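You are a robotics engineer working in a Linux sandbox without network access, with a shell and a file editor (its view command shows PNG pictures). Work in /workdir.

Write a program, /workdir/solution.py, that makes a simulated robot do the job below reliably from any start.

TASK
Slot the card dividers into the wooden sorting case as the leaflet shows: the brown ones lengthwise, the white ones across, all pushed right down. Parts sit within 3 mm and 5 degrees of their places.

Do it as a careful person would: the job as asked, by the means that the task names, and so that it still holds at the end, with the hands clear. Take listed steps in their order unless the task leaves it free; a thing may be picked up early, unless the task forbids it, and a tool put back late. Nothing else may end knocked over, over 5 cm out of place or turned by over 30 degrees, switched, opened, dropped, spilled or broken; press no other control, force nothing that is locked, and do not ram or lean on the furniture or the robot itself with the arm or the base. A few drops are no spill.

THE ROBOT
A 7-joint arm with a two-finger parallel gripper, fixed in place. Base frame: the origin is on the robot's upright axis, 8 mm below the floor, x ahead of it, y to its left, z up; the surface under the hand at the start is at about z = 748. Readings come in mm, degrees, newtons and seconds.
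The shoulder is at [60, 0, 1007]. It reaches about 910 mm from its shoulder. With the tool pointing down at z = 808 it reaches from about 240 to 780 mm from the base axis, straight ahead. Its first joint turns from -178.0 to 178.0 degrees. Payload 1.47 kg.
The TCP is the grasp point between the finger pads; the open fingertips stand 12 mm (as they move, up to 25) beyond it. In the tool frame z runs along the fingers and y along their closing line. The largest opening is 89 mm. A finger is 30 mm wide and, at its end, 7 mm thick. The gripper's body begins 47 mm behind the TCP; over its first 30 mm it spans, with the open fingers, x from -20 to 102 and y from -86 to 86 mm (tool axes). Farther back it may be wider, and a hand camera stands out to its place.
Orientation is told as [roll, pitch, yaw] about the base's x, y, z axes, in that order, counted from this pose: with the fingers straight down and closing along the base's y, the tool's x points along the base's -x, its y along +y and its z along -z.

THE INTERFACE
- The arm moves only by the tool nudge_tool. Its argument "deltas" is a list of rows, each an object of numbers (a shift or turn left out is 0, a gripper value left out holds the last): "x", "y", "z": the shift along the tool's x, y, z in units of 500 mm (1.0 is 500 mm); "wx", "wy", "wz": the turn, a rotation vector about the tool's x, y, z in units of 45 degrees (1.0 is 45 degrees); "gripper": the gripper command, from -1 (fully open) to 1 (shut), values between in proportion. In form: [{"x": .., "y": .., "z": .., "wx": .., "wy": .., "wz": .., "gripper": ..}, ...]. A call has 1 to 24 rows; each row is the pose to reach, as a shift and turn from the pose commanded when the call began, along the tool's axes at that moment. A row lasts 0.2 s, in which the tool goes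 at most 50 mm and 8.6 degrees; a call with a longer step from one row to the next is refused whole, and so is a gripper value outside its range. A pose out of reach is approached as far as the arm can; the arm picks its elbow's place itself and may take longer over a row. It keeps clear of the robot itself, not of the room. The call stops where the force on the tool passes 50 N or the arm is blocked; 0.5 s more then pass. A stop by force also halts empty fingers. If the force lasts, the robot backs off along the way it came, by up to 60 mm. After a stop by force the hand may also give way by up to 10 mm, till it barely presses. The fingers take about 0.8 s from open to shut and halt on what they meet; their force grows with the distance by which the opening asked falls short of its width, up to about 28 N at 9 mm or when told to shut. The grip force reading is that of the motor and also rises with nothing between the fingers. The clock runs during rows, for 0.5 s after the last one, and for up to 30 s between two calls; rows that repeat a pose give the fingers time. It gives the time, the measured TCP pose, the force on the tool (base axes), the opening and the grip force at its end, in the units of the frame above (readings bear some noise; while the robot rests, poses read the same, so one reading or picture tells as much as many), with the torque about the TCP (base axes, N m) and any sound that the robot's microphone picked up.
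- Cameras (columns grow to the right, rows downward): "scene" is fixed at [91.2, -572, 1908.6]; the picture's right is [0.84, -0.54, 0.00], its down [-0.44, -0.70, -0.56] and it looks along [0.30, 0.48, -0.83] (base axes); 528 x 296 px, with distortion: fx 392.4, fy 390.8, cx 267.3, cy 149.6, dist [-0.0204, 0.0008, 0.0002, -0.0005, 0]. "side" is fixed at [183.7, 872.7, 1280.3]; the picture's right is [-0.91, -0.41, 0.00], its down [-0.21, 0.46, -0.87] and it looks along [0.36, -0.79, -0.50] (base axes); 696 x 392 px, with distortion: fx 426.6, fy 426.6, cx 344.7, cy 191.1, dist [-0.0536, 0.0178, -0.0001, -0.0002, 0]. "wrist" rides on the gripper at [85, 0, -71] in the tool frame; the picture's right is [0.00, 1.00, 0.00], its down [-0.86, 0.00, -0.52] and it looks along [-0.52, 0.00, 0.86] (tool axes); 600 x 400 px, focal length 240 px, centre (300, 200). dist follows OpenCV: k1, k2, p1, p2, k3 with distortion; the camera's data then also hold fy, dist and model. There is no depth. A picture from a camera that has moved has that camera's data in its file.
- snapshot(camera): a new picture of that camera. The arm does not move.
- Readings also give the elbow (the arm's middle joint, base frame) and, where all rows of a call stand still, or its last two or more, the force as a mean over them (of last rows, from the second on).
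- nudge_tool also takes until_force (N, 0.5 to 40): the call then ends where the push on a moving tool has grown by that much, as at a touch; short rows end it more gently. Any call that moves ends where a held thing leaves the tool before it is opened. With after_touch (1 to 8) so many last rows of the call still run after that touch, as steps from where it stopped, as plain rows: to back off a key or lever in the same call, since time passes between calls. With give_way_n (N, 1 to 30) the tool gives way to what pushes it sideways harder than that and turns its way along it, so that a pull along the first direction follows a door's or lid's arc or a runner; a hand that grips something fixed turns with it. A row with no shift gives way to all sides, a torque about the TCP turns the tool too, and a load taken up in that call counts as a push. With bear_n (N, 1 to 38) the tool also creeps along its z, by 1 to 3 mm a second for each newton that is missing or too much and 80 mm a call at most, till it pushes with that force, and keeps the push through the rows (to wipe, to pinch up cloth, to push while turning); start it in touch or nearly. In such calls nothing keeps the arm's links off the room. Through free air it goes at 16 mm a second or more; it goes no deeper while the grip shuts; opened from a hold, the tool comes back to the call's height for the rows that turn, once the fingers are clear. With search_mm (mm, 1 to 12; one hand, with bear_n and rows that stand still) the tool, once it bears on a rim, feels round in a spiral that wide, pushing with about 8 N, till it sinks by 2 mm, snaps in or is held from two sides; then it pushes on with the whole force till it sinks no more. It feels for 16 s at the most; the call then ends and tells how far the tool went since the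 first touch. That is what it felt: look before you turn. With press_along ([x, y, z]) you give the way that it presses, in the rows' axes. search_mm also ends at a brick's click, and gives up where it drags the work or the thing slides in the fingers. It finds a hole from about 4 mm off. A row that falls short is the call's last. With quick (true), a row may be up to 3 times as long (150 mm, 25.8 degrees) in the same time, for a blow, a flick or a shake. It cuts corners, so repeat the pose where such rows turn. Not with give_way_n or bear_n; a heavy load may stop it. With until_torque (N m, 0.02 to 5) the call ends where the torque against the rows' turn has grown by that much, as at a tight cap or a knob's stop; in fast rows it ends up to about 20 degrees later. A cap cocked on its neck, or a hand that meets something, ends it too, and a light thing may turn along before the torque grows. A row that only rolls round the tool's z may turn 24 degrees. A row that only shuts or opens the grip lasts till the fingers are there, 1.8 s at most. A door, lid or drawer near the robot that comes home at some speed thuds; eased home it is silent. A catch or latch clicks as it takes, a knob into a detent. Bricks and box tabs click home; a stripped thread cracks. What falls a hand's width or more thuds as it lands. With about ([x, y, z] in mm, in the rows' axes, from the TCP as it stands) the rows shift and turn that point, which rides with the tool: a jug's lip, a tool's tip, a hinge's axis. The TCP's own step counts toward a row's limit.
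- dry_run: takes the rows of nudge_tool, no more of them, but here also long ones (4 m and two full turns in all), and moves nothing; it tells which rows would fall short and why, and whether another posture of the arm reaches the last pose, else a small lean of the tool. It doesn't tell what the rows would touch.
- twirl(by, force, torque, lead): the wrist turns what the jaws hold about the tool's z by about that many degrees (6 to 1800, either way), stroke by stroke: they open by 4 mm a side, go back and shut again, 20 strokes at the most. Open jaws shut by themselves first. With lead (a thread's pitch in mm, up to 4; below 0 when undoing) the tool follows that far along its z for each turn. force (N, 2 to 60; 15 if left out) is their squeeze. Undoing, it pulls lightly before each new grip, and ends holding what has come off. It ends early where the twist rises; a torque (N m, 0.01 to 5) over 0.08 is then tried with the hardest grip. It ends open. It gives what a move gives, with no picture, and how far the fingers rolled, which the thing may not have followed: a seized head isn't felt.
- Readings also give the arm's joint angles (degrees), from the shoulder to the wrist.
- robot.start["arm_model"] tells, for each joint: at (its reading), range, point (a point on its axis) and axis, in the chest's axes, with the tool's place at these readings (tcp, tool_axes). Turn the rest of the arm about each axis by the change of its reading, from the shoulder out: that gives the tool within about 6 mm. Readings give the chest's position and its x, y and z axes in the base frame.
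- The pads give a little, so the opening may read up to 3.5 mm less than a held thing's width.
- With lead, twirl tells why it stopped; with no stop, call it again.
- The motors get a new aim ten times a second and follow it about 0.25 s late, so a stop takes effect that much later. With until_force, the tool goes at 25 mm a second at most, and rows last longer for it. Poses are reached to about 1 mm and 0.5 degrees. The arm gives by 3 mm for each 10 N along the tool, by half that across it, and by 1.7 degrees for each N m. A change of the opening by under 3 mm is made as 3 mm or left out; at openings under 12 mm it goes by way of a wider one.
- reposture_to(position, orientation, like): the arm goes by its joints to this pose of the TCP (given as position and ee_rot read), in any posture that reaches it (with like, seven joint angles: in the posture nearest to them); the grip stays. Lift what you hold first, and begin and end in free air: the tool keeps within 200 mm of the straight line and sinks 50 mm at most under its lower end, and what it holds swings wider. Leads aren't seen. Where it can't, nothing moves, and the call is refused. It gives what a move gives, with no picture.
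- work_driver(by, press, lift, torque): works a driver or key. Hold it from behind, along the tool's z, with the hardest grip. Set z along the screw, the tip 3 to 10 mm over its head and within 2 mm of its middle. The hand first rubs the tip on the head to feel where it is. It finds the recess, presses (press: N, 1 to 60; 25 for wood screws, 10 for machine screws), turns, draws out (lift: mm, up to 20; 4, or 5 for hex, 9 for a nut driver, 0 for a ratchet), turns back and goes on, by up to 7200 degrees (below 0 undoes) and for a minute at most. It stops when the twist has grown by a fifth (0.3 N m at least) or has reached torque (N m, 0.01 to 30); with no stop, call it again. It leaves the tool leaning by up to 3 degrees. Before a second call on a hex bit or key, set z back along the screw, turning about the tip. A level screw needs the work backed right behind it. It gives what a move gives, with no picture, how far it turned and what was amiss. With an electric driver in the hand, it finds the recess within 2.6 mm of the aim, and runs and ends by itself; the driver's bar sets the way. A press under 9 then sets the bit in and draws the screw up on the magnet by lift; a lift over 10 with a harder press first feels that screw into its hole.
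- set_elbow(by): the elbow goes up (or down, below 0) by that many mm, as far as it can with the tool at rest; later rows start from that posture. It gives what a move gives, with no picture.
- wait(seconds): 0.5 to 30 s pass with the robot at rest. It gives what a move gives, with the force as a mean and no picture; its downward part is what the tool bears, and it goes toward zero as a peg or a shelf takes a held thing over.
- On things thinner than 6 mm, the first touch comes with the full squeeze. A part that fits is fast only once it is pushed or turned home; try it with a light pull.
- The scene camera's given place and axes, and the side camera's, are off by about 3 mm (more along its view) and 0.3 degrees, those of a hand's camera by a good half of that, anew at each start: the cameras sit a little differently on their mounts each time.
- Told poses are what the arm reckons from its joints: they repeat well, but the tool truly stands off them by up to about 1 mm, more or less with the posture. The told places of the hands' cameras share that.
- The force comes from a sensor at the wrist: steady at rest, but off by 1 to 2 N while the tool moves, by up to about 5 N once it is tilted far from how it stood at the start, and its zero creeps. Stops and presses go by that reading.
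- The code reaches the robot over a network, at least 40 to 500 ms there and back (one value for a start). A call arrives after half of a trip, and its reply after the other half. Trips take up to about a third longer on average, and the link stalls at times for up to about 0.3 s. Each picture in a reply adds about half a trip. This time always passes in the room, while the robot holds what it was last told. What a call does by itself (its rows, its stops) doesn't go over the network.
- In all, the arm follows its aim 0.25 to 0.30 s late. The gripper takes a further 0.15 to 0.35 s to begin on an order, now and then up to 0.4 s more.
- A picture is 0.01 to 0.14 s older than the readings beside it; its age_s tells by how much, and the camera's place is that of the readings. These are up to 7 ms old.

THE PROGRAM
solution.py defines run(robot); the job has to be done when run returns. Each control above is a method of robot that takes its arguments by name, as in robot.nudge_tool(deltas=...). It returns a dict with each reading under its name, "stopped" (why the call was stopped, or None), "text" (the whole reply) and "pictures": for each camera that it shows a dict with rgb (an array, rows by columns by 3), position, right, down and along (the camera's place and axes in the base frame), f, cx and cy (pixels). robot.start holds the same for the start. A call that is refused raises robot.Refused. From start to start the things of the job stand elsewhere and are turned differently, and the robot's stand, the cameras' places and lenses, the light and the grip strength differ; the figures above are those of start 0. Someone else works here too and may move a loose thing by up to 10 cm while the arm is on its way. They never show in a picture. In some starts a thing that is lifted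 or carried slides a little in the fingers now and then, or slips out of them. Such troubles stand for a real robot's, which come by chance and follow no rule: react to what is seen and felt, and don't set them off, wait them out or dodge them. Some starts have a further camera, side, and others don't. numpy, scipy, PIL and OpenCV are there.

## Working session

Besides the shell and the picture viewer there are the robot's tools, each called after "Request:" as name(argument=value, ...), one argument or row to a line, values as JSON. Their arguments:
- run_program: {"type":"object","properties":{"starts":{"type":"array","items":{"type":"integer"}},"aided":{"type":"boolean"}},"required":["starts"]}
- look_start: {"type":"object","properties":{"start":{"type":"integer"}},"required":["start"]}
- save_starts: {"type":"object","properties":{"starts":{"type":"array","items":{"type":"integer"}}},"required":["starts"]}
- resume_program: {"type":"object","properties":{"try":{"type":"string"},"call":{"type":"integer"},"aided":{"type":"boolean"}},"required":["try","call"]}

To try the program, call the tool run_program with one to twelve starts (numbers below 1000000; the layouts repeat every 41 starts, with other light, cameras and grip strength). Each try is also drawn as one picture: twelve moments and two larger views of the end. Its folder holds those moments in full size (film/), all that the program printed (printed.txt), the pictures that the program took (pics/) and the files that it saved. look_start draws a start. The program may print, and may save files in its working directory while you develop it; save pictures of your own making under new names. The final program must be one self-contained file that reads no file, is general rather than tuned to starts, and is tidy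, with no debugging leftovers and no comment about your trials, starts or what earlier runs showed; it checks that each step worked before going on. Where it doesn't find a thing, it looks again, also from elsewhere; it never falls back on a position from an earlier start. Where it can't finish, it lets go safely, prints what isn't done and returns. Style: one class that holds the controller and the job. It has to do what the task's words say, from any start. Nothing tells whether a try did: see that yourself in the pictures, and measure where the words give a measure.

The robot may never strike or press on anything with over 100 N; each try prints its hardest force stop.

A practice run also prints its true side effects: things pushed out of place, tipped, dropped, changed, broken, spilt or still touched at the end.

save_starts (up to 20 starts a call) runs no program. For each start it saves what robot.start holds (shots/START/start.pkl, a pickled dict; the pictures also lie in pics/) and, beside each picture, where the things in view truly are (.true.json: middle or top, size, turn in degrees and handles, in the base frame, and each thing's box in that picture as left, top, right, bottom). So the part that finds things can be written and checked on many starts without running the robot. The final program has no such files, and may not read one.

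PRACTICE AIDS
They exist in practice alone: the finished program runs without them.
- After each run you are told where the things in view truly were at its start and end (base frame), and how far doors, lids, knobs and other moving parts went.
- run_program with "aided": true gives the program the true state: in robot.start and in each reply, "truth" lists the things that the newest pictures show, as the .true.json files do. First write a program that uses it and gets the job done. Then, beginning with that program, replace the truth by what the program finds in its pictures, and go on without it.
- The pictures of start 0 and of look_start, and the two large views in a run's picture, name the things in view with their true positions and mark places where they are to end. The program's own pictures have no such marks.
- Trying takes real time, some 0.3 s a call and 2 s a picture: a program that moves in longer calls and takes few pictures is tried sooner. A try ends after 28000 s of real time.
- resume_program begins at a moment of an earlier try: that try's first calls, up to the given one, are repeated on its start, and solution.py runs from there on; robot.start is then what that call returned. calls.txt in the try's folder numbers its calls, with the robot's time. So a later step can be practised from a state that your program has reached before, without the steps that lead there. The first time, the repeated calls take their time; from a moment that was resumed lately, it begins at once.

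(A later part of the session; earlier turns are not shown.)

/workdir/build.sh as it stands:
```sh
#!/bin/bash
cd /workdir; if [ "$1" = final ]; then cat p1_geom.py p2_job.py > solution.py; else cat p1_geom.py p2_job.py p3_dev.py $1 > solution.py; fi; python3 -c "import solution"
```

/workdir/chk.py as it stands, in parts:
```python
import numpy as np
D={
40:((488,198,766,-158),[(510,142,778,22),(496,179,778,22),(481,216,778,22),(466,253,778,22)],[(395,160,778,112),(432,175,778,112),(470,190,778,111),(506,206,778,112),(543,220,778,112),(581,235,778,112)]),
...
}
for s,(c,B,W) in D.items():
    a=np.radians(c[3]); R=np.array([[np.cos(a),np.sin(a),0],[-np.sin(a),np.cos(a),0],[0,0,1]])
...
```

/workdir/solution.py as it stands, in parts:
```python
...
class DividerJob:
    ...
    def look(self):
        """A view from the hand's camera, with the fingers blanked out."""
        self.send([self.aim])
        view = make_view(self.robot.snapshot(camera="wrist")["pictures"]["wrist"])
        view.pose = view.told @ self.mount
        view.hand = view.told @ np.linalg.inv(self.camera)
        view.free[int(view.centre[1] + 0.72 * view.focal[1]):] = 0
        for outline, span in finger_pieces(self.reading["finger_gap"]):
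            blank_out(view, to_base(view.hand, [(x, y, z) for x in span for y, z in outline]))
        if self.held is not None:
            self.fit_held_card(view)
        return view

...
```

View /workdir/runs/032_start50/film.png

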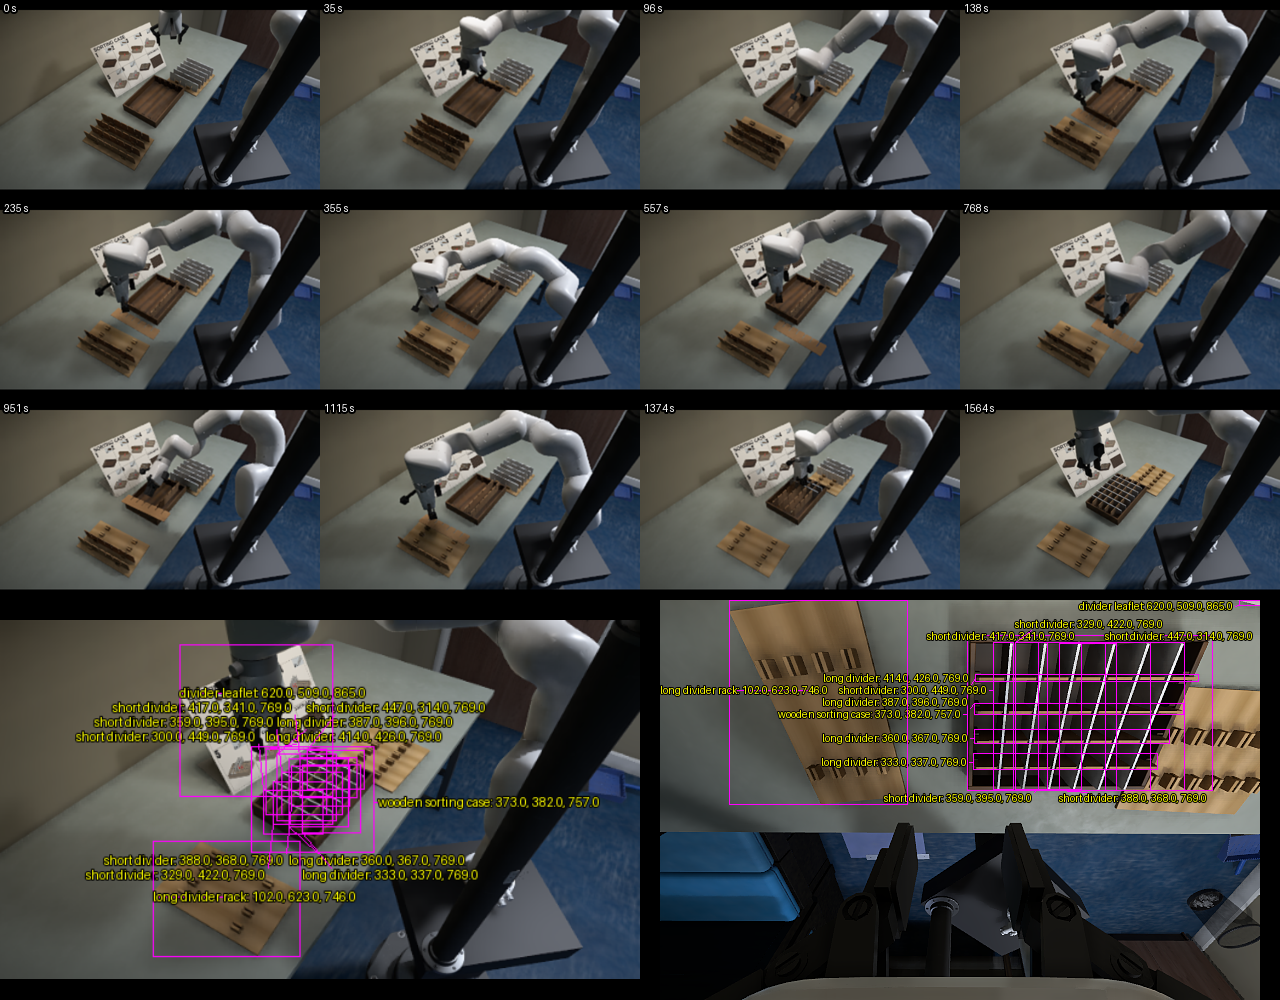

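View /workdir/runs/032_start40/film.png

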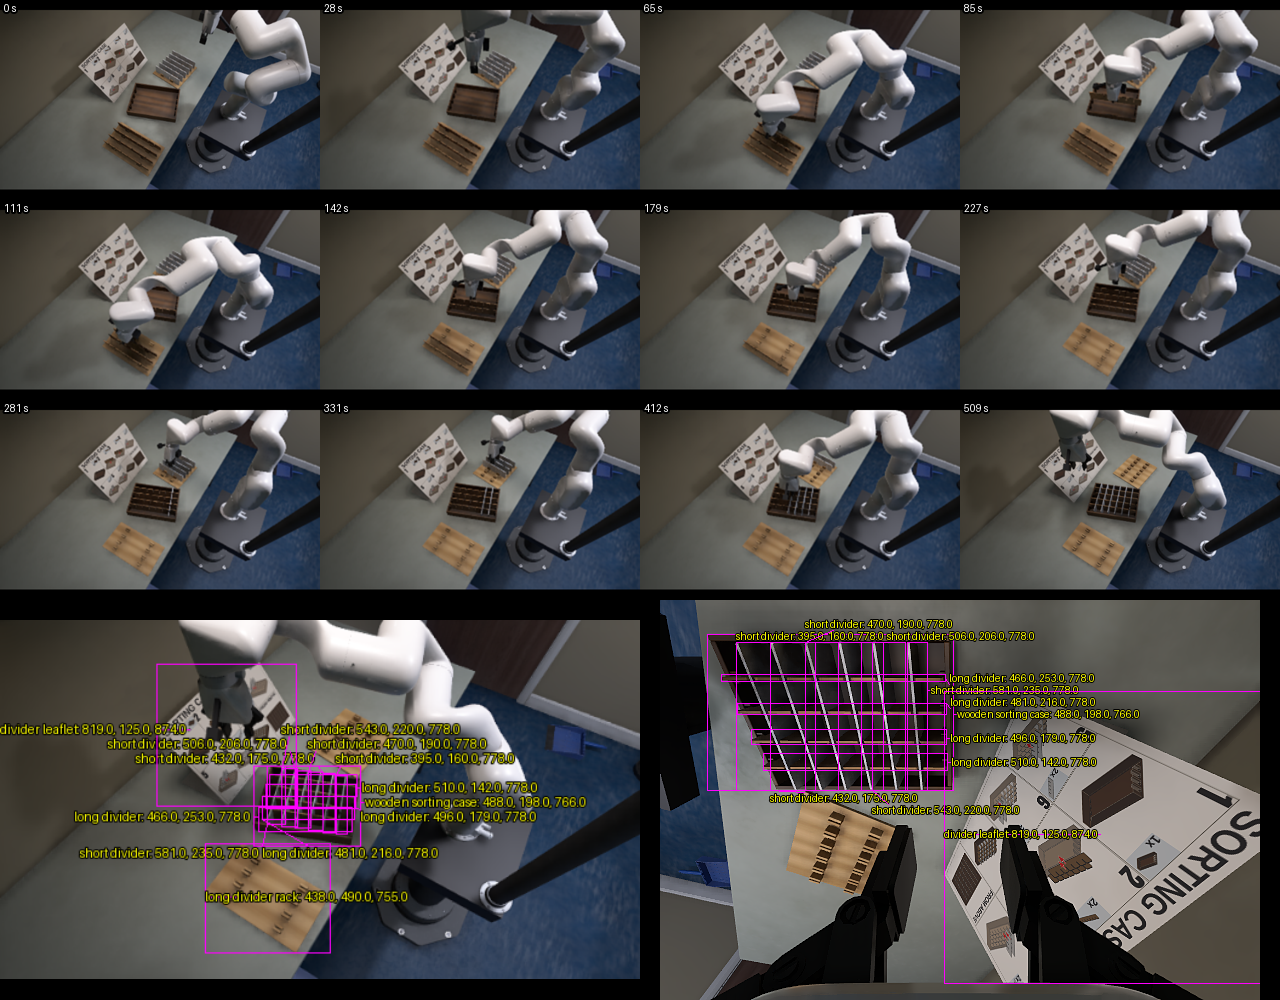

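Request:
run_program(
  starts=[55,56,57,58,59,60,61,62,63,64,65,66],
  aided=false,
)

```text
start 55: the program ran to its end; ended at 497 s after 293 calls; force stops 0; side effects: none; picture: runs/033_start55/film.png
truly, at the start (base frame, mm): wooden sorting case middle [494.0, 251.0, 774.0], turned 20.0 degrees; long divider middle [500.0, 609.0, 788.0], turned -15.0 degrees; long divider middle [489.0, 571.0, 788.0], turned -15.0 degrees; long divider middle [479.0, 532.0, 788.0], turned -15.0 degrees; long divider middle [468.0, 494.0, 788.0], turned -15.0 degrees; short divider middle [550.0, 29.0, 788.0], turned -11.0 degrees; short divider middle [543.0, -9.0, 788.0], turned -11.0 degrees; short divider middle [536.0, -46.0, 788.0], turned -11.0 degrees; short divider middle [529.0, -83.0, 788.0], turned -11.0 degrees; short divider middle [522.0, -121.0, 788.0], turned -11.0 degrees; short divider middle [515.0, -158.0, 788.0], turned -11.0 degrees; long divider rack middle [484.0, 552.0, 763.0], turned -105.0 degrees; divider leaflet middle [852.0, 205.0, 882.0], turned -68.0 degrees; short divider rack middle [533.0, -65.0, 763.0], turned -101.0 degrees
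truly, at the end (base frame, mm): wooden sorting case middle [552.0, 256.0, 774.0], turned 20.0 degrees; long divider middle [572.0, 200.0, 786.0], turned 20.0 degrees; long divider middle [559.0, 237.0, 786.0], turned 20.0 degrees; long divider middle [546.0, 275.0, 786.0], turned 20.0 degrees; long divider middle [532.0, 313.0, 786.0], turned 20.0 degrees; short divider middle [458.0, 222.0, 786.0], turned 110.0 degrees; short divider middle [495.0, 236.0, 786.0], turned 110.0 degrees; short divider middle [533.0, 250.0, 786.0], turned 110.0 degrees; short divider middle [571.0, 263.0, 786.0], turned 110.0 degrees; short divider middle [609.0, 276.0, 786.0], turned 110.0 degrees; short divider middle [647.0, 289.0, 786.0], turned 109.0 degrees; divider leaflet middle [852.0, 205.0, 882.0], turned -68.0 degrees
truly, parts that move: brown carton left bottom flap turns from 90 (shut) to 0 (open) degrees: 0 at the start, 0 to 0 on the way, 0 at the end; brown carton front bottom flap turns from 90 (shut) to 0 (open) degrees: 0 at the start, 0 to 0 on the way, 0 at the end; brown carton back bottom flap turns from 90 (shut) to 0 (open) degrees: 0 at the start, 0 to 0 on the way, 0 at the end; brown carton right bottom flap turns from 90 (shut) to 0 (open) degrees: -0 at the start, -0 to -0 on the way, -0 at the end

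start 56: the program ran to its end; ended at 508 s after 305 calls; force stops 0; side effects: none; picture: runs/033_start56/film.png
truly, at the start (base frame, mm): wooden sorting case middle [482.0, 334.0, 757.0], turned 38.0 degrees; long divider middle [335.0, 580.0, 771.0], turned 32.0 degrees; long divider middle [357.0, 546.0, 771.0], turned 32.0 degrees; long divider middle [378.0, 512.0, 771.0], turned 32.0 degrees; long divider middle [399.0, 478.0, 771.0], turned 32.0 degrees; short divider middle [648.0, 164.0, 771.0], turned 20.0 degrees; short divider middle [661.0, 128.0, 771.0], turned 20.0 degrees; short divider middle [673.0, 92.0, 771.0], turned 20.0 degrees; short divider middle [686.0, 57.0, 771.0], turned 20.0 degrees; short divider middle [699.0, 21.0, 771.0], turned 20.0 degrees; short divider middle [711.0, -15.0, 771.0], turned 20.0 degrees; short divider rack middle [680.0, 74.0, 746.0], turned -70.0 degrees
truly, at the end (base frame, mm): wooden sorting case middle [446.0, 273.0, 757.0], turned 37.0 degrees; long divider middle [484.0, 226.0, 769.0], turned 38.0 degrees; long divider middle [459.0, 258.0, 769.0], turned 37.0 degrees; long divider middle [435.0, 290.0, 769.0], turned 37.0 degrees; long divider middle [410.0, 322.0, 769.0], turned 38.0 degrees; short divider middle [367.0, 213.0, 769.0], turned -52.0 degrees; short divider middle [399.0, 238.0, 769.0], turned -52.0 degrees; short divider middle [431.0, 262.0, 769.0], turned -52.0 degrees; short divider middle [463.0, 287.0, 769.0], turned -52.0 degrees; short divider middle [495.0, 310.0, 769.0], turned -53.0 degrees; short divider middle [526.0, 335.0, 769.0], turned -52.0 degrees; divider leaflet middle [849.0, 422.0, 865.0], turned -54.0 degrees; long divider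 rack middle [367.0, 530.0, 746.0], turned -57.0 degrees

start 57: the program ran to its end; ended at 465 s after 303 calls; force stops 0; side effects: none; picture: runs/033_start57/film.png
truly, at the start (base frame, mm): wooden sorting case middle [384.0, 484.0, 774.0], turned -151.0 degrees; long divider middle [196.0, 750.0, 788.0], turned 24.0 degrees; long divider middle [212.0, 713.0, 788.0], turned 24.0 degrees; long divider middle [228.0, 677.0, 788.0], turned 24.0 degrees; long divider middle [244.0, 640.0, 788.0], turned 24.0 degrees; short divider middle [453.0, 305.0, 788.0], turned 36.0 degrees; short divider middle [475.0, 275.0, 788.0], turned 36.0 degrees; short divider middle [498.0, 244.0, 788.0], turned 36.0 degrees; short divider middle [520.0, 214.0, 788.0], turned 36.0 degrees; short divider middle [543.0, 183.0, 788.0], turned 36.0 degrees; short divider middle [565.0, 152.0, 788.0], turned 36.0 degrees
truly, at the end (base frame, mm): wooden sorting case middle [335.0, 453.0, 774.0], turned -151.0 degrees; long divider middle [364.0, 400.0, 786.0], turned -151.0 degrees; long divider middle [345.0, 435.0, 786.0], turned 29.0 degrees; long divider middle [325.0, 470.0, 786.0], turned 29.0 degrees; long divider middle [306.0, 505.0, 786.0], turned 29.0 degrees; short divider middle [247.0, 405.0, 786.0], turned 119.0 degrees; short divider middle [282.0, 423.0, 786.0], turned 119.0 degrees; short divider middle [317.0, 443.0, 786.0], turned 119.0 degrees; short divider middle [352.0, 462.0, 786.0], turned 119.0 degrees; short divider middle [387.0, 481.0, 786.0], turned 119.0 degrees; short divider middle [422.0, 501.0, 786.0], turned 119.0 degrees; divider leaflet middle [722.0, 566.0, 882.0], turned -64.0 degrees; short divider rack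 middle [509.0, 229.0, 763.0], turned -54.0 degrees; long divider rack middle [220.0, 694.0, 763.0], turned -66.0 degrees

start 58: the program ran to its end; ended at 487 s after 274 calls; force stops 0; side effects: none; picture: runs/033_start58/film.png
truly, at the start (base frame, mm): wooden sorting case middle [502.0, 223.0, 763.0], turned -160.0 degrees; long divider middle [428.0, 582.0, 777.0], turned 16.0 degrees; long divider middle [439.0, 543.0, 777.0], turned 16.0 degrees; long divider middle [449.0, 505.0, 777.0], turned 16.0 degrees; long divider middle [460.0, 466.0, 777.0], turned 16.0 degrees; short divider middle [546.0, 35.0, 777.0], turned 0.0 degrees; short divider middle [546.0, -3.0, 777.0], turned 0.0 degrees; short divider middle [546.0, -41.0, 777.0], turned 0.0 degrees; short divider middle [545.0, -79.0, 777.0], turned 0.0 degrees; short divider middle [545.0, -117.0, 777.0], turned 0.0 degrees; short divider middle [545.0, -155.0, 777.0], turned 0.0 degrees; short divider rack middle [546.0, -60.0, 752.0], turned -90.0 degrees; divider leaflet middle [805.0, 226.0, 871.0], turned -72.0 degrees
truly, at the end (base frame, mm): wooden sorting case middle [502.0, 223.0, 763.0], turned -160.0 degrees; long divider middle [523.0, 167.0, 775.0], turned 20.0 degrees; long divider middle [509.0, 204.0, 775.0], turned 20.0 degrees; long divider middle [495.0, 242.0, 775.0], turned 20.0 degrees; long divider middle [482.0, 280.0, 775.0], turned 20.0 degrees; short divider middle [408.0, 188.0, 775.0], turned 110.0 degrees; short divider middle [446.0, 202.0, 775.0], turned 110.0 degrees; short divider middle [483.0, 216.0, 775.0], turned 110.0 degrees; short divider middle [521.0, 230.0, 775.0], turned 110.0 degrees; short divider middle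 [559.0, 244.0, 775.0], turned 110.0 degrees; short divider middle [596.0, 258.0, 775.0], turned 109.0 degrees; divider leaflet middle [805.0, 226.0, 871.0], turned -72.0 degrees

start 59: the program ran to its end; ended at 443 s after 272 calls; force stops 0; side effects: none; picture: runs/033_start59/film.png
truly, at the start (base frame, mm): wooden sorting case middle [375.0, 547.0, 760.0], turned -58.0 degrees; long divider middle [132.0, 769.0, 774.0], turned 42.0 degrees; long divider middle [159.0, 740.0, 774.0], turned 42.0 degrees; long divider middle [186.0, 710.0, 774.0], turned 42.0 degrees; long divider middle [213.0, 680.0, 774.0], turned 42.0 degrees; short divider middle [526.0, 392.0, 774.0], turned 33.0 degrees; short divider middle [547.0, 360.0, 774.0], turned 33.0 degrees; short divider middle [568.0, 328.0, 774.0], turned 33.0 degrees; short divider middle [589.0, 296.0, 774.0], turned 33.0 degrees; short divider middle [610.0, 265.0, 774.0], turned 33.0 degrees; short divider middle [631.0, 233.0, 774.0], turned 33.0 degrees; short divider rack middle [578.0, 312.0, 749.0], turned -57.0 degrees
truly, at the end (base frame, mm): wooden sorting case middle [377.0, 546.0, 760.0], turned -59.0 degrees; long divider middle [428.0, 578.0, 772.0], turned 121.0 degrees; long divider middle [394.0, 557.0, 772.0], turned 121.0 degrees; long divider middle [360.0, 537.0, 772.0], turned 121.0 degrees; long divider middle [326.0, 516.0, 772.0], turned 121.0 degrees; short divider middle [430.0, 461.0, 772.0], turned 31.0 degrees; short divider middle [408.0, 495.0, 772.0], turned 31.0 degrees; short divider middle [388.0, 530.0, 772.0], turned 31.0 degrees; short divider middle [367.0, 564.0, 772.0], turned 31.0 degrees; short divider middle [346.0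, 598.0, 772.0], turned 32.0 degrees; short divider middle [325.0, 632.0, 772.0], turned 31.0 degrees; long divider rack middle [173.0, 725.0, 749.0], turned -48.0 degrees; divider leaflet middle [638.0, 637.0, 868.0], turned -50.0 degrees

start 60: the program ran to its end; ended at 478 s after 291 calls; force stops 0; side effects: none; picture: runs/033_start60/film.png
truly, at the start (base frame, mm): wooden sorting case middle [252.0, 401.0, 762.0], turned 135.0 degrees; long divider middle [17.0, 676.0, 776.0], turned 39.0 degrees; long divider middle [42.0, 645.0, 776.0], turned 39.0 degrees; long divider middle [67.0, 614.0, 776.0], turned 39.0 degrees; long divider middle [92.0, 583.0, 776.0], turned 39.0 degrees; short divider middle [442.0, 289.0, 776.0], turned 40.0 degrees; short divider middle [467.0, 260.0, 776.0], turned 40.0 degrees; short divider middle [491.0, 231.0, 776.0], turned 40.0 degrees; short divider middle [516.0, 202.0, 776.0], turned 40.0 degrees; short divider middle [540.0, 173.0, 776.0], turned 40.0 degrees; short divider middle [565.0, 144.0, 776.0], turned 40.0 degrees; long divider rack middle [54.0, 630.0, 751.0], turned -51.0 degrees
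truly, at the end (base frame, mm): wooden sorting case middle [252.0, 402.0, 762.0], turned 136.0 degrees; long divider middle [293.0, 445.0, 774.0], turned 136.0 degrees; long divider middle [265.0, 416.0, 774.0], turned 136.0 degrees; long divider middle [237.0, 388.0, 774.0], turned 136.0 degrees; long divider middle [209.0, 360.0, 774.0], turned 136.0 degrees; short divider middle [322.0, 332.0, 774.0], turned 45.0 degrees; short divider middle [294.0, 360.0, 774.0], turned 45.0 degrees; short divider middle [265.0, 388.0, 774.0], turned 45.0 degrees; short divider middle [237.0, 416.0, 774.0], turned 45.0 degrees; short divider middle [208.0, 444.0, 774.0], turned 45.0 degrees; short divider middle [179.0, 472.0, 774.0], turned 45.0 degrees; long divider rack middle [54.0, 630.0, 751.0], turned -51.0 degrees

start 61: the program ran to its end; ended at 474 s after 278 calls; force stops 0; side effects: none; picture: runs/033_start61/film.png
truly, at the start (base frame, mm): wooden sorting case middle [443.0, 100.0, 761.0], turned 156.0 degrees; long divider middle [446.0, 464.0, 775.0], turned -2.0 degrees; long divider middle [445.0, 424.0, 775.0], turned -2.0 degrees; long divider middle [443.0, 384.0, 775.0], turned -2.0 degrees; long divider middle [441.0, 344.0, 775.0], turned -2.0 degrees; short divider middle [518.0, -110.0, 775.0], turned -4.0 degrees; short divider middle [516.0, -148.0, 775.0], turned -4.0 degrees; short divider middle [513.0, -186.0, 775.0], turned -4.0 degrees; short divider middle [510.0, -224.0, 775.0], turned -4.0 degrees; short divider middle [507.0, -261.0, 775.0], turned -4.0 degrees; short divider middle [505.0, -299.0, 775.0], turned -4.0 degrees; short divider rack middle [512.0, -205.0, 750.0], turned -94.0 degrees;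 divider leaflet middle [817.0, 74.0, 869.0], turned -88.0 degrees
truly, at the end (base frame, mm): wooden sorting case middle [444.0, 100.0, 761.0], turned 156.0 degrees; long divider middle [470.0, 155.0, 773.0], turned -24.0 degrees; long divider middle [453.0, 118.0, 773.0], turned -24.0 degrees; long divider middle [437.0, 82.0, 773.0], turned -24.0 degrees; long divider middle [420.0, 45.0, 773.0], turned -24.0 degrees; short divider middle [536.0, 59.0, 773.0], turned 66.0 degrees; short divider middle [500.0, 75.0, 773.0], turned 66.0 degrees; short divider middle [463.0, 91.0, 773.0], turned 66.0 degrees; short divider middle [427.0, 108.0, 773.0], turned 66.0 degrees; short divider middle [390.0, 124.0, 773.0], turned 66.0 degrees; short divider middle [354.0, 141.0, 773.0], turned 66.0 degrees; long divider rack middle [444.0, 404.0, 750.0], turned -92.0 degrees

start 62: the program ran to its end; ended at 505 s after 318 calls; force stops 0; side effects: none; picture: runs/033_start62/film.png
truly, at the start (base frame, mm): wooden sorting case middle [242.0, 495.0, 761.0], turned -28.0 degrees; long divider middle [-29.0, 676.0, 775.0], turned 58.0 degrees; long divider middle [5.0, 655.0, 775.0], turned 58.0 degrees; long divider middle [39.0, 634.0, 775.0], turned 58.0 degrees; long divider middle [73.0, 613.0, 775.0], turned 58.0 degrees; short divider middle [409.0, 349.0, 775.0], turned 57.0 degrees; short divider middle [441.0, 328.0, 775.0], turned 57.0 degrees; short divider middle [473.0, 308.0, 775.0], turned 57.0 degrees; short divider middle [505.0, 287.0, 775.0], turned 57.0 degrees; short divider middle [537.0, 267.0, 775.0], turned 57.0 degrees; short divider middle [569.0, 246.0, 775.0], turned 57.0 degrees; short divider rack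 middle [489.0, 298.0, 750.0], turned -33.0 degrees
truly, at the end (base frame, mm): wooden sorting case middle [242.0, 496.0, 761.0], turned -28.0 degrees; long divider middle [270.0, 549.0, 773.0], turned 152.0 degrees; long divider middle [251.0, 514.0, 773.0], turned 152.0 degrees; long divider middle [232.0, 478.0, 773.0], turned 152.0 degrees; long divider middle [213.0, 443.0, 773.0], turned 152.0 degrees; short divider middle [330.0, 448.0, 773.0], turned 62.0 degrees; short divider middle [295.0, 467.0, 773.0], turned 62.0 degrees; short divider middle [260.0, 486.0, 773.0], turned 62.0 degrees; short divider middle [224.0, 506.0, 773.0], turned 62.0 degrees; short divider middle [189.0, 524.0, 773.0], turned 62.0 degrees; short divider middle [153.0, 544.0, 773.0], turned 62.0 degrees; long divider rack middle [22.0, 645.0, 750.0], turned -32.0 degrees

start 63: the program ran to its end; ended at 461 s after 282 calls; force stops 0; side effects: none; picture: runs/033_start63/film.png
truly, at the start (base frame, mm): wooden sorting case middle [494.0, 177.0, 770.0], turned 17.0 degrees; long divider middle [408.0, 520.0, 784.0], turned 13.0 degrees; long divider middle [417.0, 481.0, 784.0], turned 13.0 degrees; long divider middle [426.0, 442.0, 784.0], turned 13.0 degrees; long divider middle [436.0, 404.0, 784.0], turned 13.0 degrees; short divider middle [503.0, -18.0, 784.0], turned 23.0 degrees; short divider middle [518.0, -53.0, 784.0], turned 23.0 degrees; short divider middle [533.0, -88.0, 784.0], turned 23.0 degrees; short divider middle [547.0, -123.0, 784.0], turned 23.0 degrees; short divider middle [562.0, -158.0, 784.0], turned 23.0 degrees; short divider middle [577.0, -193.0, 784.0], turned 23.0 degrees; long divider rack middle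 [422.0, 462.0, 759.0], turned -77.0 degrees
truly, at the end (base frame, mm): wooden sorting case middle [495.0, 177.0, 770.0], turned 17.0 degrees; long divider middle [513.0, 120.0, 782.0], turned 17.0 degrees; long divider middle [502.0, 158.0, 782.0], turned 17.0 degrees; long divider middle [490.0, 197.0, 782.0], turned 17.0 degrees; long divider middle [479.0, 235.0, 782.0], turned 17.0 degrees; short divider middle [400.0, 148.0, 782.0], turned 107.0 degrees; short divider middle [438.0, 160.0, 782.0], turned 107.0 degrees; short divider middle [476.0, 172.0, 782.0], turned 107.0 degrees; short divider middle [514.0, 183.0, 782.0], turned 107.0 degrees; short divider middle [553.0, 195.0, 782.0], turned 107.0 degrees; short divider middle [591.0, 207.0, 782.0], turned 107.0 degrees; divider leaflet middle [835.0, 215.0, 878.0], turned -87.0 degrees

start 64: the program ran to its end; ended at 497 s after 271 calls; force stops 0; side effects: none; picture: runs/033_start64/film.png
truly, at the start (base frame, mm): wooden sorting case middle [425.0, 156.0, 757.0], turned -16.0 degrees; long divider middle [414.0, 493.0, 771.0], turned -2.0 degrees; long divider middle [412.0, 453.0, 771.0], turned -2.0 degrees; long divider middle [411.0, 413.0, 771.0], turned -2.0 degrees; long divider middle [409.0, 374.0, 771.0], turned -2.0 degrees; short divider middle [457.0, -65.0, 771.0], turned 16.0 degrees; short divider middle [468.0, -102.0, 771.0], turned 16.0 degrees; short divider middle [479.0, -138.0, 771.0], turned 16.0 degrees; short divider middle [489.0, -175.0, 771.0], turned 16.0 degrees; short divider middle [500.0, -211.0, 771.0], turned 16.0 degrees; short divider middle [511.0, -248.0, 771.0], turned 16.0 degrees; short divider rack middle [484.0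, -156.0, 746.0], turned -74.0 degrees
truly, at the end (base frame, mm): wooden sorting case middle [426.0, 155.0, 757.0], turned -16.0 degrees; long divider middle [443.0, 213.0, 769.0], turned -16.0 degrees; long divider middle [432.0, 175.0, 769.0], turned -16.0 degrees; long divider middle [421.0, 136.0, 769.0], turned -16.0 degrees; long divider middle [410.0, 98.0, 769.0], turned -16.0 degrees; short divider middle [523.0, 129.0, 769.0], turned 74.0 degrees; short divider middle [485.0, 139.0, 769.0], turned 74.0 degrees; short divider middle [446.0, 150.0, 769.0], turned 74.0 degrees; short divider middle [408.0, 161.0, 769.0], turned 74.0 degrees; short divider middle [369.0, 172.0, 769.0], turned 74.0 degrees; short divider middle [331.0, 182.0, 769.0], turned 74.0 degrees; long divider rack middle [412.0, 433.0, 746.0], turned -92.0 degrees

start 65: the program ran to its end; ended at 577 s after 285 calls; force stops 0; side effects: none; picture: runs/033_start65/film.png
truly, at the start (base frame, mm): wooden sorting case middle [470.0, 196.0, 774.0], turned -25.0 degrees; long divider middle [467.0, 538.0, 788.0], turned 5.0 degrees; long divider middle [471.0, 499.0, 788.0], turned 5.0 degrees; long divider middle [474.0, 459.0, 788.0], turned 5.0 degrees; long divider middle [477.0, 419.0, 788.0], turned 5.0 degrees; short divider middle [468.0, -29.0, 788.0], turned -3.0 degrees; short divider middle [466.0, -67.0, 788.0], turned -3.0 degrees; short divider middle [464.0, -105.0, 788.0], turned -3.0 degrees; short divider middle [462.0, -143.0, 788.0], turned -3.0 degrees; short divider middle [460.0, -181.0, 788.0], turned -3.0 degrees; short divider middle [458.0, -219.0, 788.0], turned -3.0 degrees; short divider rack middle [463.0, -124.0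, 763.0], turned -93.0 degrees
truly, at the end (base frame, mm): wooden sorting case middle [471.0, 197.0, 774.0], turned -25.0 degrees; long divider middle [497.0, 251.0, 786.0], turned -25.0 degrees; long divider middle [480.0, 215.0, 786.0], turned -25.0 degrees; long divider middle [464.0, 179.0, 786.0], turned -25.0 degrees; long divider middle [447.0, 142.0, 786.0], turned -25.0 degrees; short divider middle [562.0, 155.0, 786.0], turned 65.0 degrees; short divider middle [526.0, 172.0, 786.0], turned 65.0 degrees; short divider middle [490.0, 188.0, 786.0], turned 65.0 degrees; short divider middle [454.0, 205.0, 786.0], turned 65.0 degrees; short divider middle [418.0, 222.0, 786.0], turned 65.0 degrees; short divider middle [381.0, 238.0, 786.0], turned 65.0 degrees; long divider rack middle [472.0, 479.0, 763.0], turned -85.0 degrees

start 66: the program ran to its end; ended at 687 s after 360 calls; force stops 0; side effects: none; picture: runs/033_start66/film.png
truly, at the start (base frame, mm): wooden sorting case middle [339.0, 334.0, 758.0], turned 37.0 degrees; long divider middle [182.0, 616.0, 772.0], turned 35.0 degrees; long divider middle [206.0, 583.0, 772.0], turned 35.0 degrees; long divider middle [229.0, 550.0, 772.0], turned 35.0 degrees; long divider middle [252.0, 518.0, 772.0], turned 35.0 degrees; short divider middle [509.0, 161.0, 772.0], turned 37.0 degrees; short divider middle [532.0, 131.0, 772.0], turned 37.0 degrees; short divider middle [555.0, 101.0, 772.0], turned 37.0 degrees; short divider middle [578.0, 70.0, 772.0], turned 37.0 degrees; short divider middle [601.0, 40.0, 772.0], turned 37.0 degrees; short divider middle [624.0, 10.0, 772.0], turned 37.0 degrees; long divider rack middle [217.0, 567.0, 747.0], turned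 -55.0 degrees
truly, at the end (base frame, mm): wooden sorting case middle [336.0, 332.0, 758.0], turned 36.0 degrees; long divider middle [371.0, 284.0, 770.0], turned 36.0 degrees; long divider middle [348.0, 316.0, 770.0], turned 36.0 degrees; long divider middle [324.0, 349.0, 770.0], turned 36.0 degrees; long divider middle [301.0, 381.0, 770.0], turned 36.0 degrees; short divider middle [256.0, 273.0, 770.0], turned 126.0 degrees; short divider middle [288.0, 297.0, 770.0], turned 126.0 degrees; short divider middle [320.0, 321.0, 770.0], turned 126.0 degrees; short divider middle [353.0, 344.0, 770.0], turned 126.0 degrees; short divider middle [385.0, 368.0, 770.0], turned 126.0 degrees; short divider middle [416.0, 391.0, 770.0], turned 126.0 degrees; divider leaflet middle [685.0, 480.0, 866.0], turned -68.0 degrees; long divider rack middle [217.0, 567.0, 747.0], turned -55.0 degrees
```

```bash
cd /workdir && cmp solution.py final_032.py && cmp solution.py runs/033_start66/solution.py && echo same && python3 - <<'E'
src=open('chk.py').read()
D='''D={
55:((552,256,774,20),[(572,200,786,20),(559,237,786,20),(546,275,786,20),(532,313,786,20)],[(458,222,786,110),(495,236,786,110),(533,250,786,110),(571,263,786,110),(609,276,786,110),(647,289,786,109)]),
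56:((446,273,757,37),[(484,226,769,38),(459,258,769,37),(435,290,769,37),(410,322,769,38)],[(367,213,769,-52),(399,238,769,-52),(431,262,769,-52),(463,287,769,-52),(495,310,769,-53),(526,335,769,-52)]),
57:((335,453,774,-151),[(364,400,786,-151),(345,435,786,29),(325,470,786,29),(306,505,786,29)],[(247,405,786,119),(282,423,786,119),(317,443,786,119),(352,462,786,119),(387,481,786,119),(422,501,786,119)]),
58:((502,223,763,-160),[(523,167,775,20),(509,204,775,20),(495,242,775,20),(482,280,775,20)],[(408,188,775,110),(446,202,775,110),(483,216,775,110),(521,230,775,110),(559,244,775,110),(596,258,775,109)]),
59:((377,546,760,-59),[(428,578,772,121),(394,557,772,121),(360,537,772,121),(326,516,772,121)],[(430,461,772,31),(408,495,772,31),(388,530,772,31),(367,564,772,31),(346,598,772,32),(325,632,772,31)]),
60:((252,402,762,136),[(293,445,774,136),(265,416,774,136),(237,388,774,136),(209,360,774,136)],[(322,332,774,45),(294,360,774,45),(265,388,774,45),(237,416,774,45),(208,444,774,45),(179,472,774,45)]),
61:((444,100,761,156),[(470,155,773,-24),(453,118,773,-24),(437,82,773,-24),(420,45,773,-24)],[(536,59,773,66),(500,75,773,66),(463,91,773,66),(427,108,773,66),(390,124,773,66),(354,141,773,66)]),
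62:((242,496,761,-28),[(270,549,773,152),(251,514,773,152),(232,478,773,152),(213,443,773,152)],[(330,448,773,62),(295,467,773,62),(260,486,773,62),(224,506,773,62),(189,524,773,62),(153,544,773,62)]),
63:((495,177,770,17),[(513,120,782,17),(502,158,782,17),(490,197,782,17),(479,235,782,17)],[(400,148,782,107),(438,160,782,107),(476,172,782,107),(514,183,782,107),(553,195,782,107),(591,207,782,107)]),
64:((426,155,757,-16),[(443,213,769,-16),(432,175,769,-16),(421,136,769,-16),(410,98,769,-16)],[(523,129,769,74),(485,139,769,74),(446,150,769,74),(408,161,769,74),(369,172,769,74),(331,182,769,74)]),
65:((471,197,774,-25),[(497,251,786,-25),(480,215,786,-25),(464,179,786,-25),(447,142,786,-25)],[(562,155,786,65),(526,172,786,65),(490,188,786,65),(454,205,786,65),(418,222,786,65),(381,238,786,65)]),
66:((336,332,758,36),[(371,284,770,36),(348,316,770,36),(324,349,770,36),(301,381,770,36)],[(256,273,770,126),(288,297,770,126),(320,321,770,126),(353,344,770,126),(385,368,770,126),(416,391,770,126)]),
}
'''
exec('import numpy as np\n'+D+src[src.index('for s,(c,B,W)'):])
import glob
print('snapshots, dry runs, longest pauses (time:gap)')
for d in sorted(glob.glob('runs/03[23]_*')):
    L=[l.split() for l in open(d+'/calls.txt')]
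    t=[float(l[1]) for l in L]
    gaps=[(round(a),round(b-a)) for a,b in zip(t,t[1:]) if b-a>11 and a>70]
    print(d[5:],sum(l[3]=='snapshot' for l in L),sum(l[3]=='dry_run' for l in L),gaps[:6])
E
ls runs/033_start56/pics | head -20
```

```text
same
55 worst 1.6 mm, 1 deg
56 worst 2.2 mm, 1 deg
57 worst 1.2 mm, 0 deg
58 worst 0.8 mm, 1 deg
59 worst 1.7 mm, 1 deg
60 worst 2.0 mm, 1 deg
61 worst 1.6 mm, 0 deg
62 worst 1.3 mm, 0 deg
63 worst 1.7 mm, 0 deg
64 worst 1.8 mm, 0 deg
65 worst 1.5 mm, 0 deg
66 worst 0.9 mm, 0 deg
snapshots, dry runs, longest pauses (time:gap)
032_start40 36 10 []
032_start44 36 10 []
032_start45 36 10 []
032_start46 36 10 []
032_start47 36 10 []
032_start48 36 10 []
032_start49 36 10 []
032_start50 87 62 [(146, 16), (196, 13), (242, 17), (306, 13), (389, 13), (472, 16)]
032_start51 36 10 []
032_start52 36 10 []
032_start53 36 10 []
032_start54 36 10 []
033_start55 40 10 []
033_start56 40 11 [(91, 12)]
033_start57 40 10 []
033_start58 36 10 []
033_start59 36 10 []
033_start60 36 10 []
033_start61 36 10 []
033_start62 42 12 []
033_start63 36 10 []
033_start64 36 10 []
033_start65 36 10 []
033_start66 46 14 [(179, 21), (249, 12), (323, 13)]
000_scene.json
000_scene.png
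000_side.json
000_side.png
000_wrist.json
000_wrist.png
006_wrist.json
006_wrist.png
009_wrist.json
009_wrist.png
013_wrist.json
013_wrist.png
016_wrist.json
016_wrist.png
020_wrist.json
020_wrist.png
024_wrist.json
024_wrist.png
029_wrist.json
029_wrist.png
```

View /workdir/runs/033_start56/film.png

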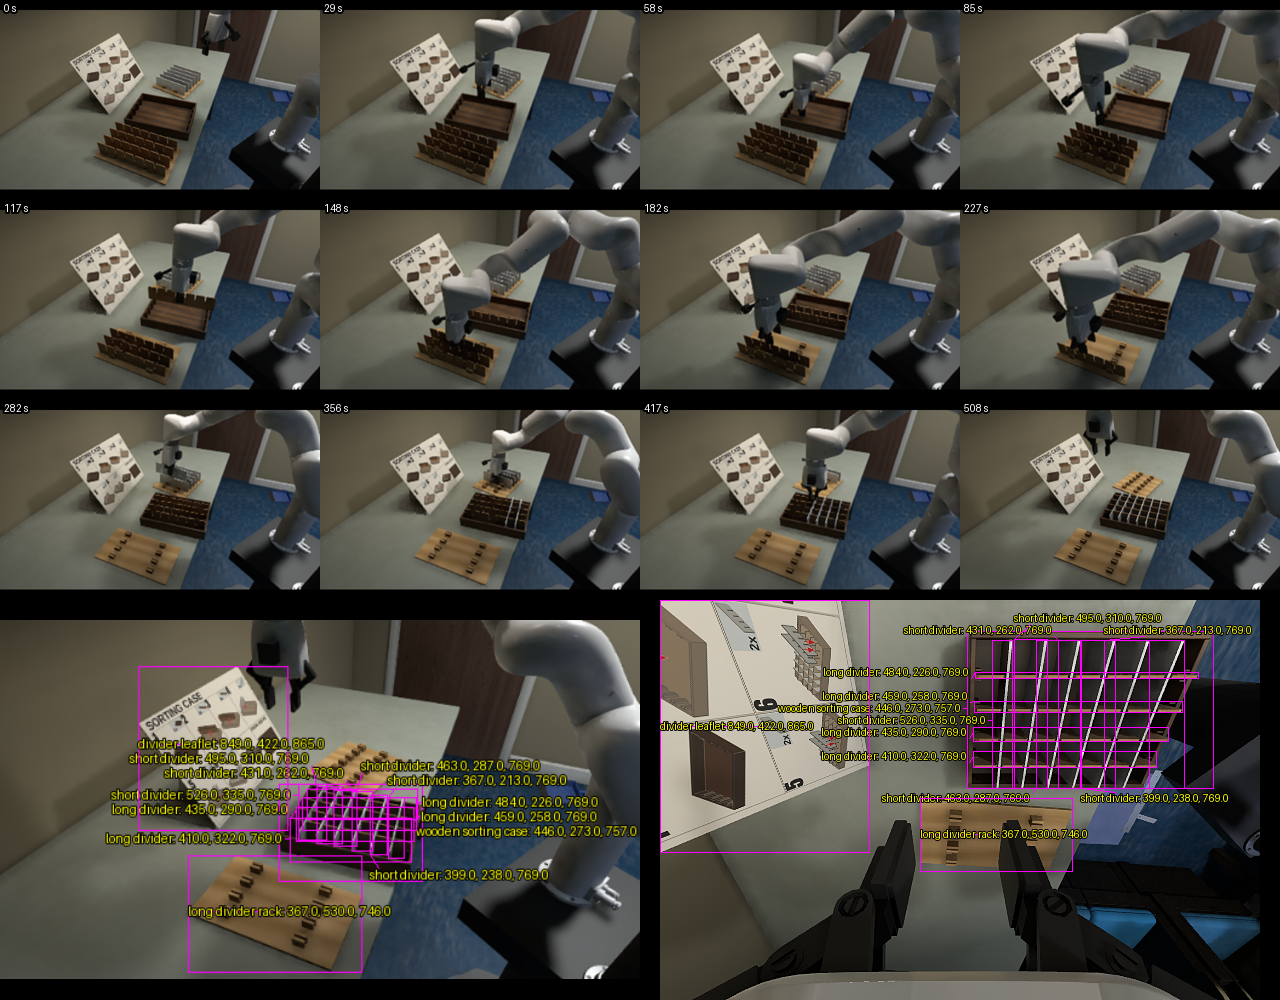

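View /workdir/runs/033_start66/film.png

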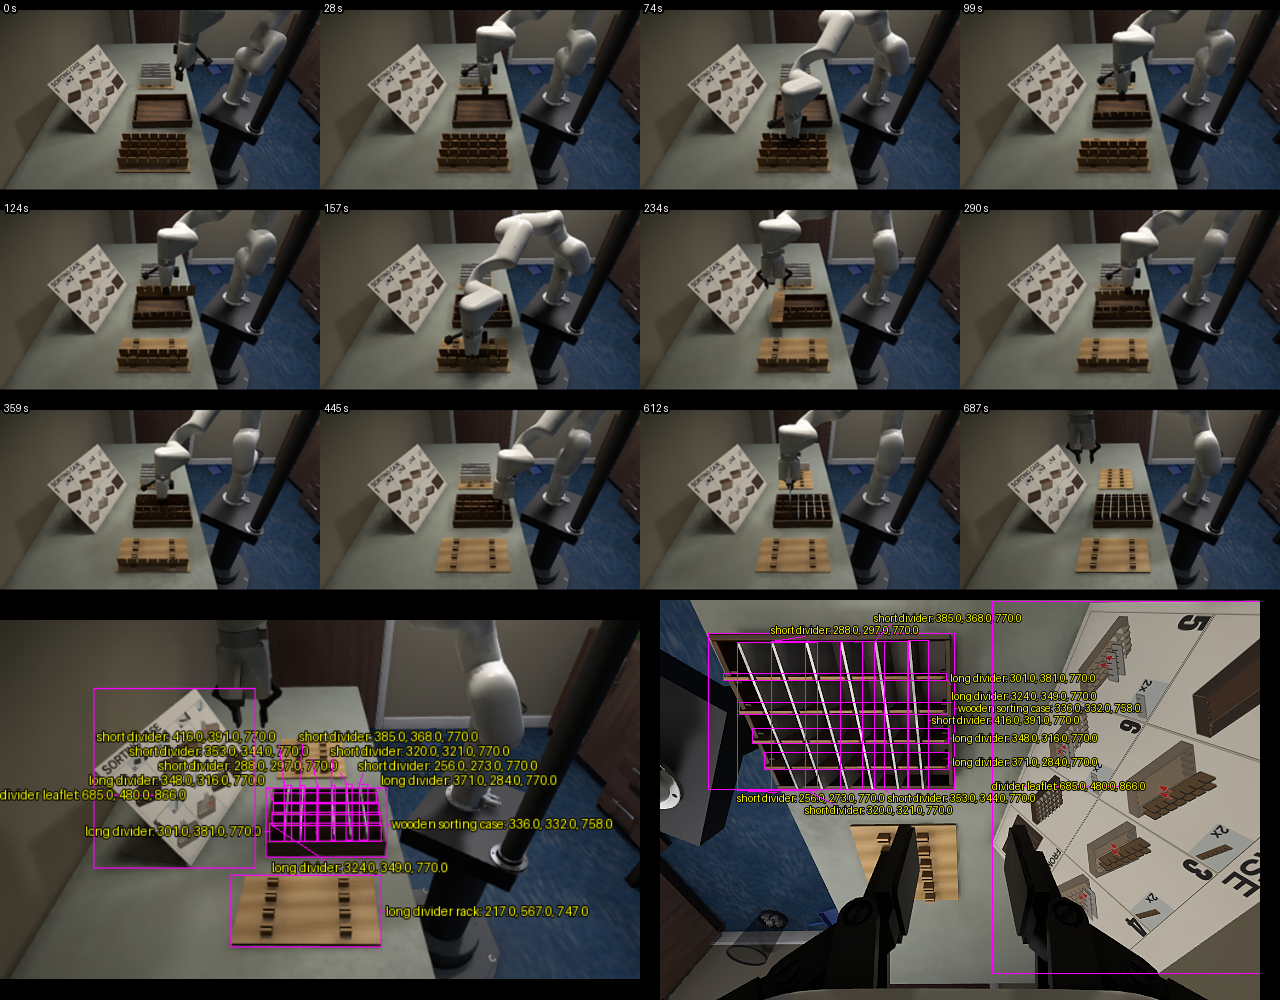

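```bash
cd /workdir && python3 - <<'E'
import glob,json,os
from PIL import Image,ImageDraw
def sheet(d,lo,hi,name):
    fs=sorted(glob.glob(f'runs/{d}/pics/*_wrist.png'))[lo:hi]
    W=Image.new('RGB',(4*400,267*((len(fs)+3)//4)))
    for i,f in enumerate(fs):
        im=Image.open(f).convert('RGB').resize((400,267)); ImageDraw.Draw(im).text((4,4),d[4:]+' '+os.path.basename(f)[:3],fill='yellow'); W.paste(im,(i%4*400,i//4*267))
    W.save(name)
sheet('033_start56',4,16,'/tmp/s56.png')
for d in ('033_start55','033_start56','033_start57','033_start62','033_start66'):
    L=[l.split() for l in open(f'runs/{d}/calls.txt')]
    print(d,' '.join({'snapshot':'S','dry_run':'D'}[l[3]]+l[0] for l in L if l[3] in('snapshot','dry_run')))
E
sed -n 24,62p runs/033_start56/calls.txt | tr '\n' ';'; cat res.sh; ls runs/033_start56/film
```

```text
033_start55 S5 S8 S11 S14 S17 S21 S29 D30 S40 S44 S47 S51 S54 S69 S72 D73 S83 S93 S96 D97 S107 S117 S120 D121 S131 S141 S144 D145 S155 S165 S168 D169 S179 S189 S192 D193 S203 S213 S216 D217 S227 S237 S240 D241 S253 S268 S271 D272 S282 S292
033_start56 S5 S8 S11 S14 S17 S20 S24 S32 D33 S44 S47 S51 D53 S63 S73 S76 D77 S87 S102 S105 D106 S116 S131 S134 D135 S145 S160 S163 D164 S174 S184 S187 D188 S198 S208 S211 D212 S222 S232 S235 D236 S246 S256 S259 D260 S270 S280 S283 D284 S294 S304
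033_start57 S4 S7 S10 S13 S16 S20 S28 D29 S39 S43 S46 S50 S53 S63 S66 D67 S77 S92 S95 D96 S106 S121 S124 D128 S138 S153 S156 D157 S167 S177 S180 D181 S191 S201 S204 D205 S215 S225 S228 D229 S239 S249 S252 D253 S263 S278 S281 D282 S292 S302
033_start62 S4 S7 S10 S13 S16 S20 S30 D31 S41 S51 S54 D55 S65 S75 S78 D79 S89 S104 S107 D108 S118 S133 S136 D137 S148 S151 S155 D157 S167 S177 S180 D181 S191 S201 S204 D205 S216 S219 S223 D225 S235 S245 S248 D249 S259 S269 S272 D273 S283 S293 S296 D297 S307 S317
033_start66 S5 S8 S11 S14 S17 S21 S29 D30 S40 S50 S53 D54 S64 S74 S77 D78 S90 S93 S97 D99 D111 S120 S123 S127 D129 S143 S157 S160 S164 D166 S176 S186 S189 D190 S200 S210 S213 D214 S224 S234 S237 D238 S248 S258 S261 D262 S272 S282 S285 D286 S296 S306 S309 D310 S320 S335 S338 D339 S349 S359
24 34.7 s snapshot;25 52.9 s nudge_tool;26 53.8 s nudge_tool;27 58.3 s nudge_tool;28 60.3 s nudge_tool;29 63.0 s nudge_tool;30 64.7 s nudge_tool;31 65.6 s nudge_tool;32 65.8 s snapshot;33 66.3 s dry_run;34 67.7 s nudge_tool;35 68.6 s nudge_tool;36 70.7 s nudge_tool;37 73.8 s nudge_tool;38 75.2 s nudge_tool;39 76.9 s nudge_tool;40 78.0 s nudge_tool;41 78.9 s nudge_tool;42 80.8 s nudge_tool;43 81.6 s nudge_tool;44 81.8 s snapshot;45 85.0 s nudge_tool;46 85.8 s nudge_tool;47 86.0 s snapshot;48 87.1 s nudge_tool;49 90.3 s nudge_tool;50 91.2 s nudge_tool;51 91.4 s snapshot;52 103.7 s nudge_tool;53 103.8 s dry_run;54 105.3 s nudge_tool;55 106.2 s nudge_tool;56 108.4 s nudge_tool;57 111.5 s nudge_tool;58 113.0 s nudge_tool;59 114.8 s nudge_tool;60 115.7 s nudge_tool;61 117.4 s nudge_tool;62 118.3 s nudge_tool;#!/bin/bash
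# res.sh RUN PIC extra.py : builds a solution that restores the job state logged at that picture (as STATE); prints the call number
cd /workdir; python3 - <<P > st.py
import pickle,sys
l=pickle.load(open('runs/$1/log.pkl','rb'))[$2]; print('call',l['calls'],file=sys.stderr); print('STATE=pickle.loads(%r)'%pickle.dumps(l))
P
./build.sh "st.py $3"
00_0s.png
01_29s.png
02_58s.png
03_85s.png
04_117s.png
05_148s.png
06_182s.png
07_227s.png
08_282s.png
09_356s.png
10_417s.png
11_508s.png
```

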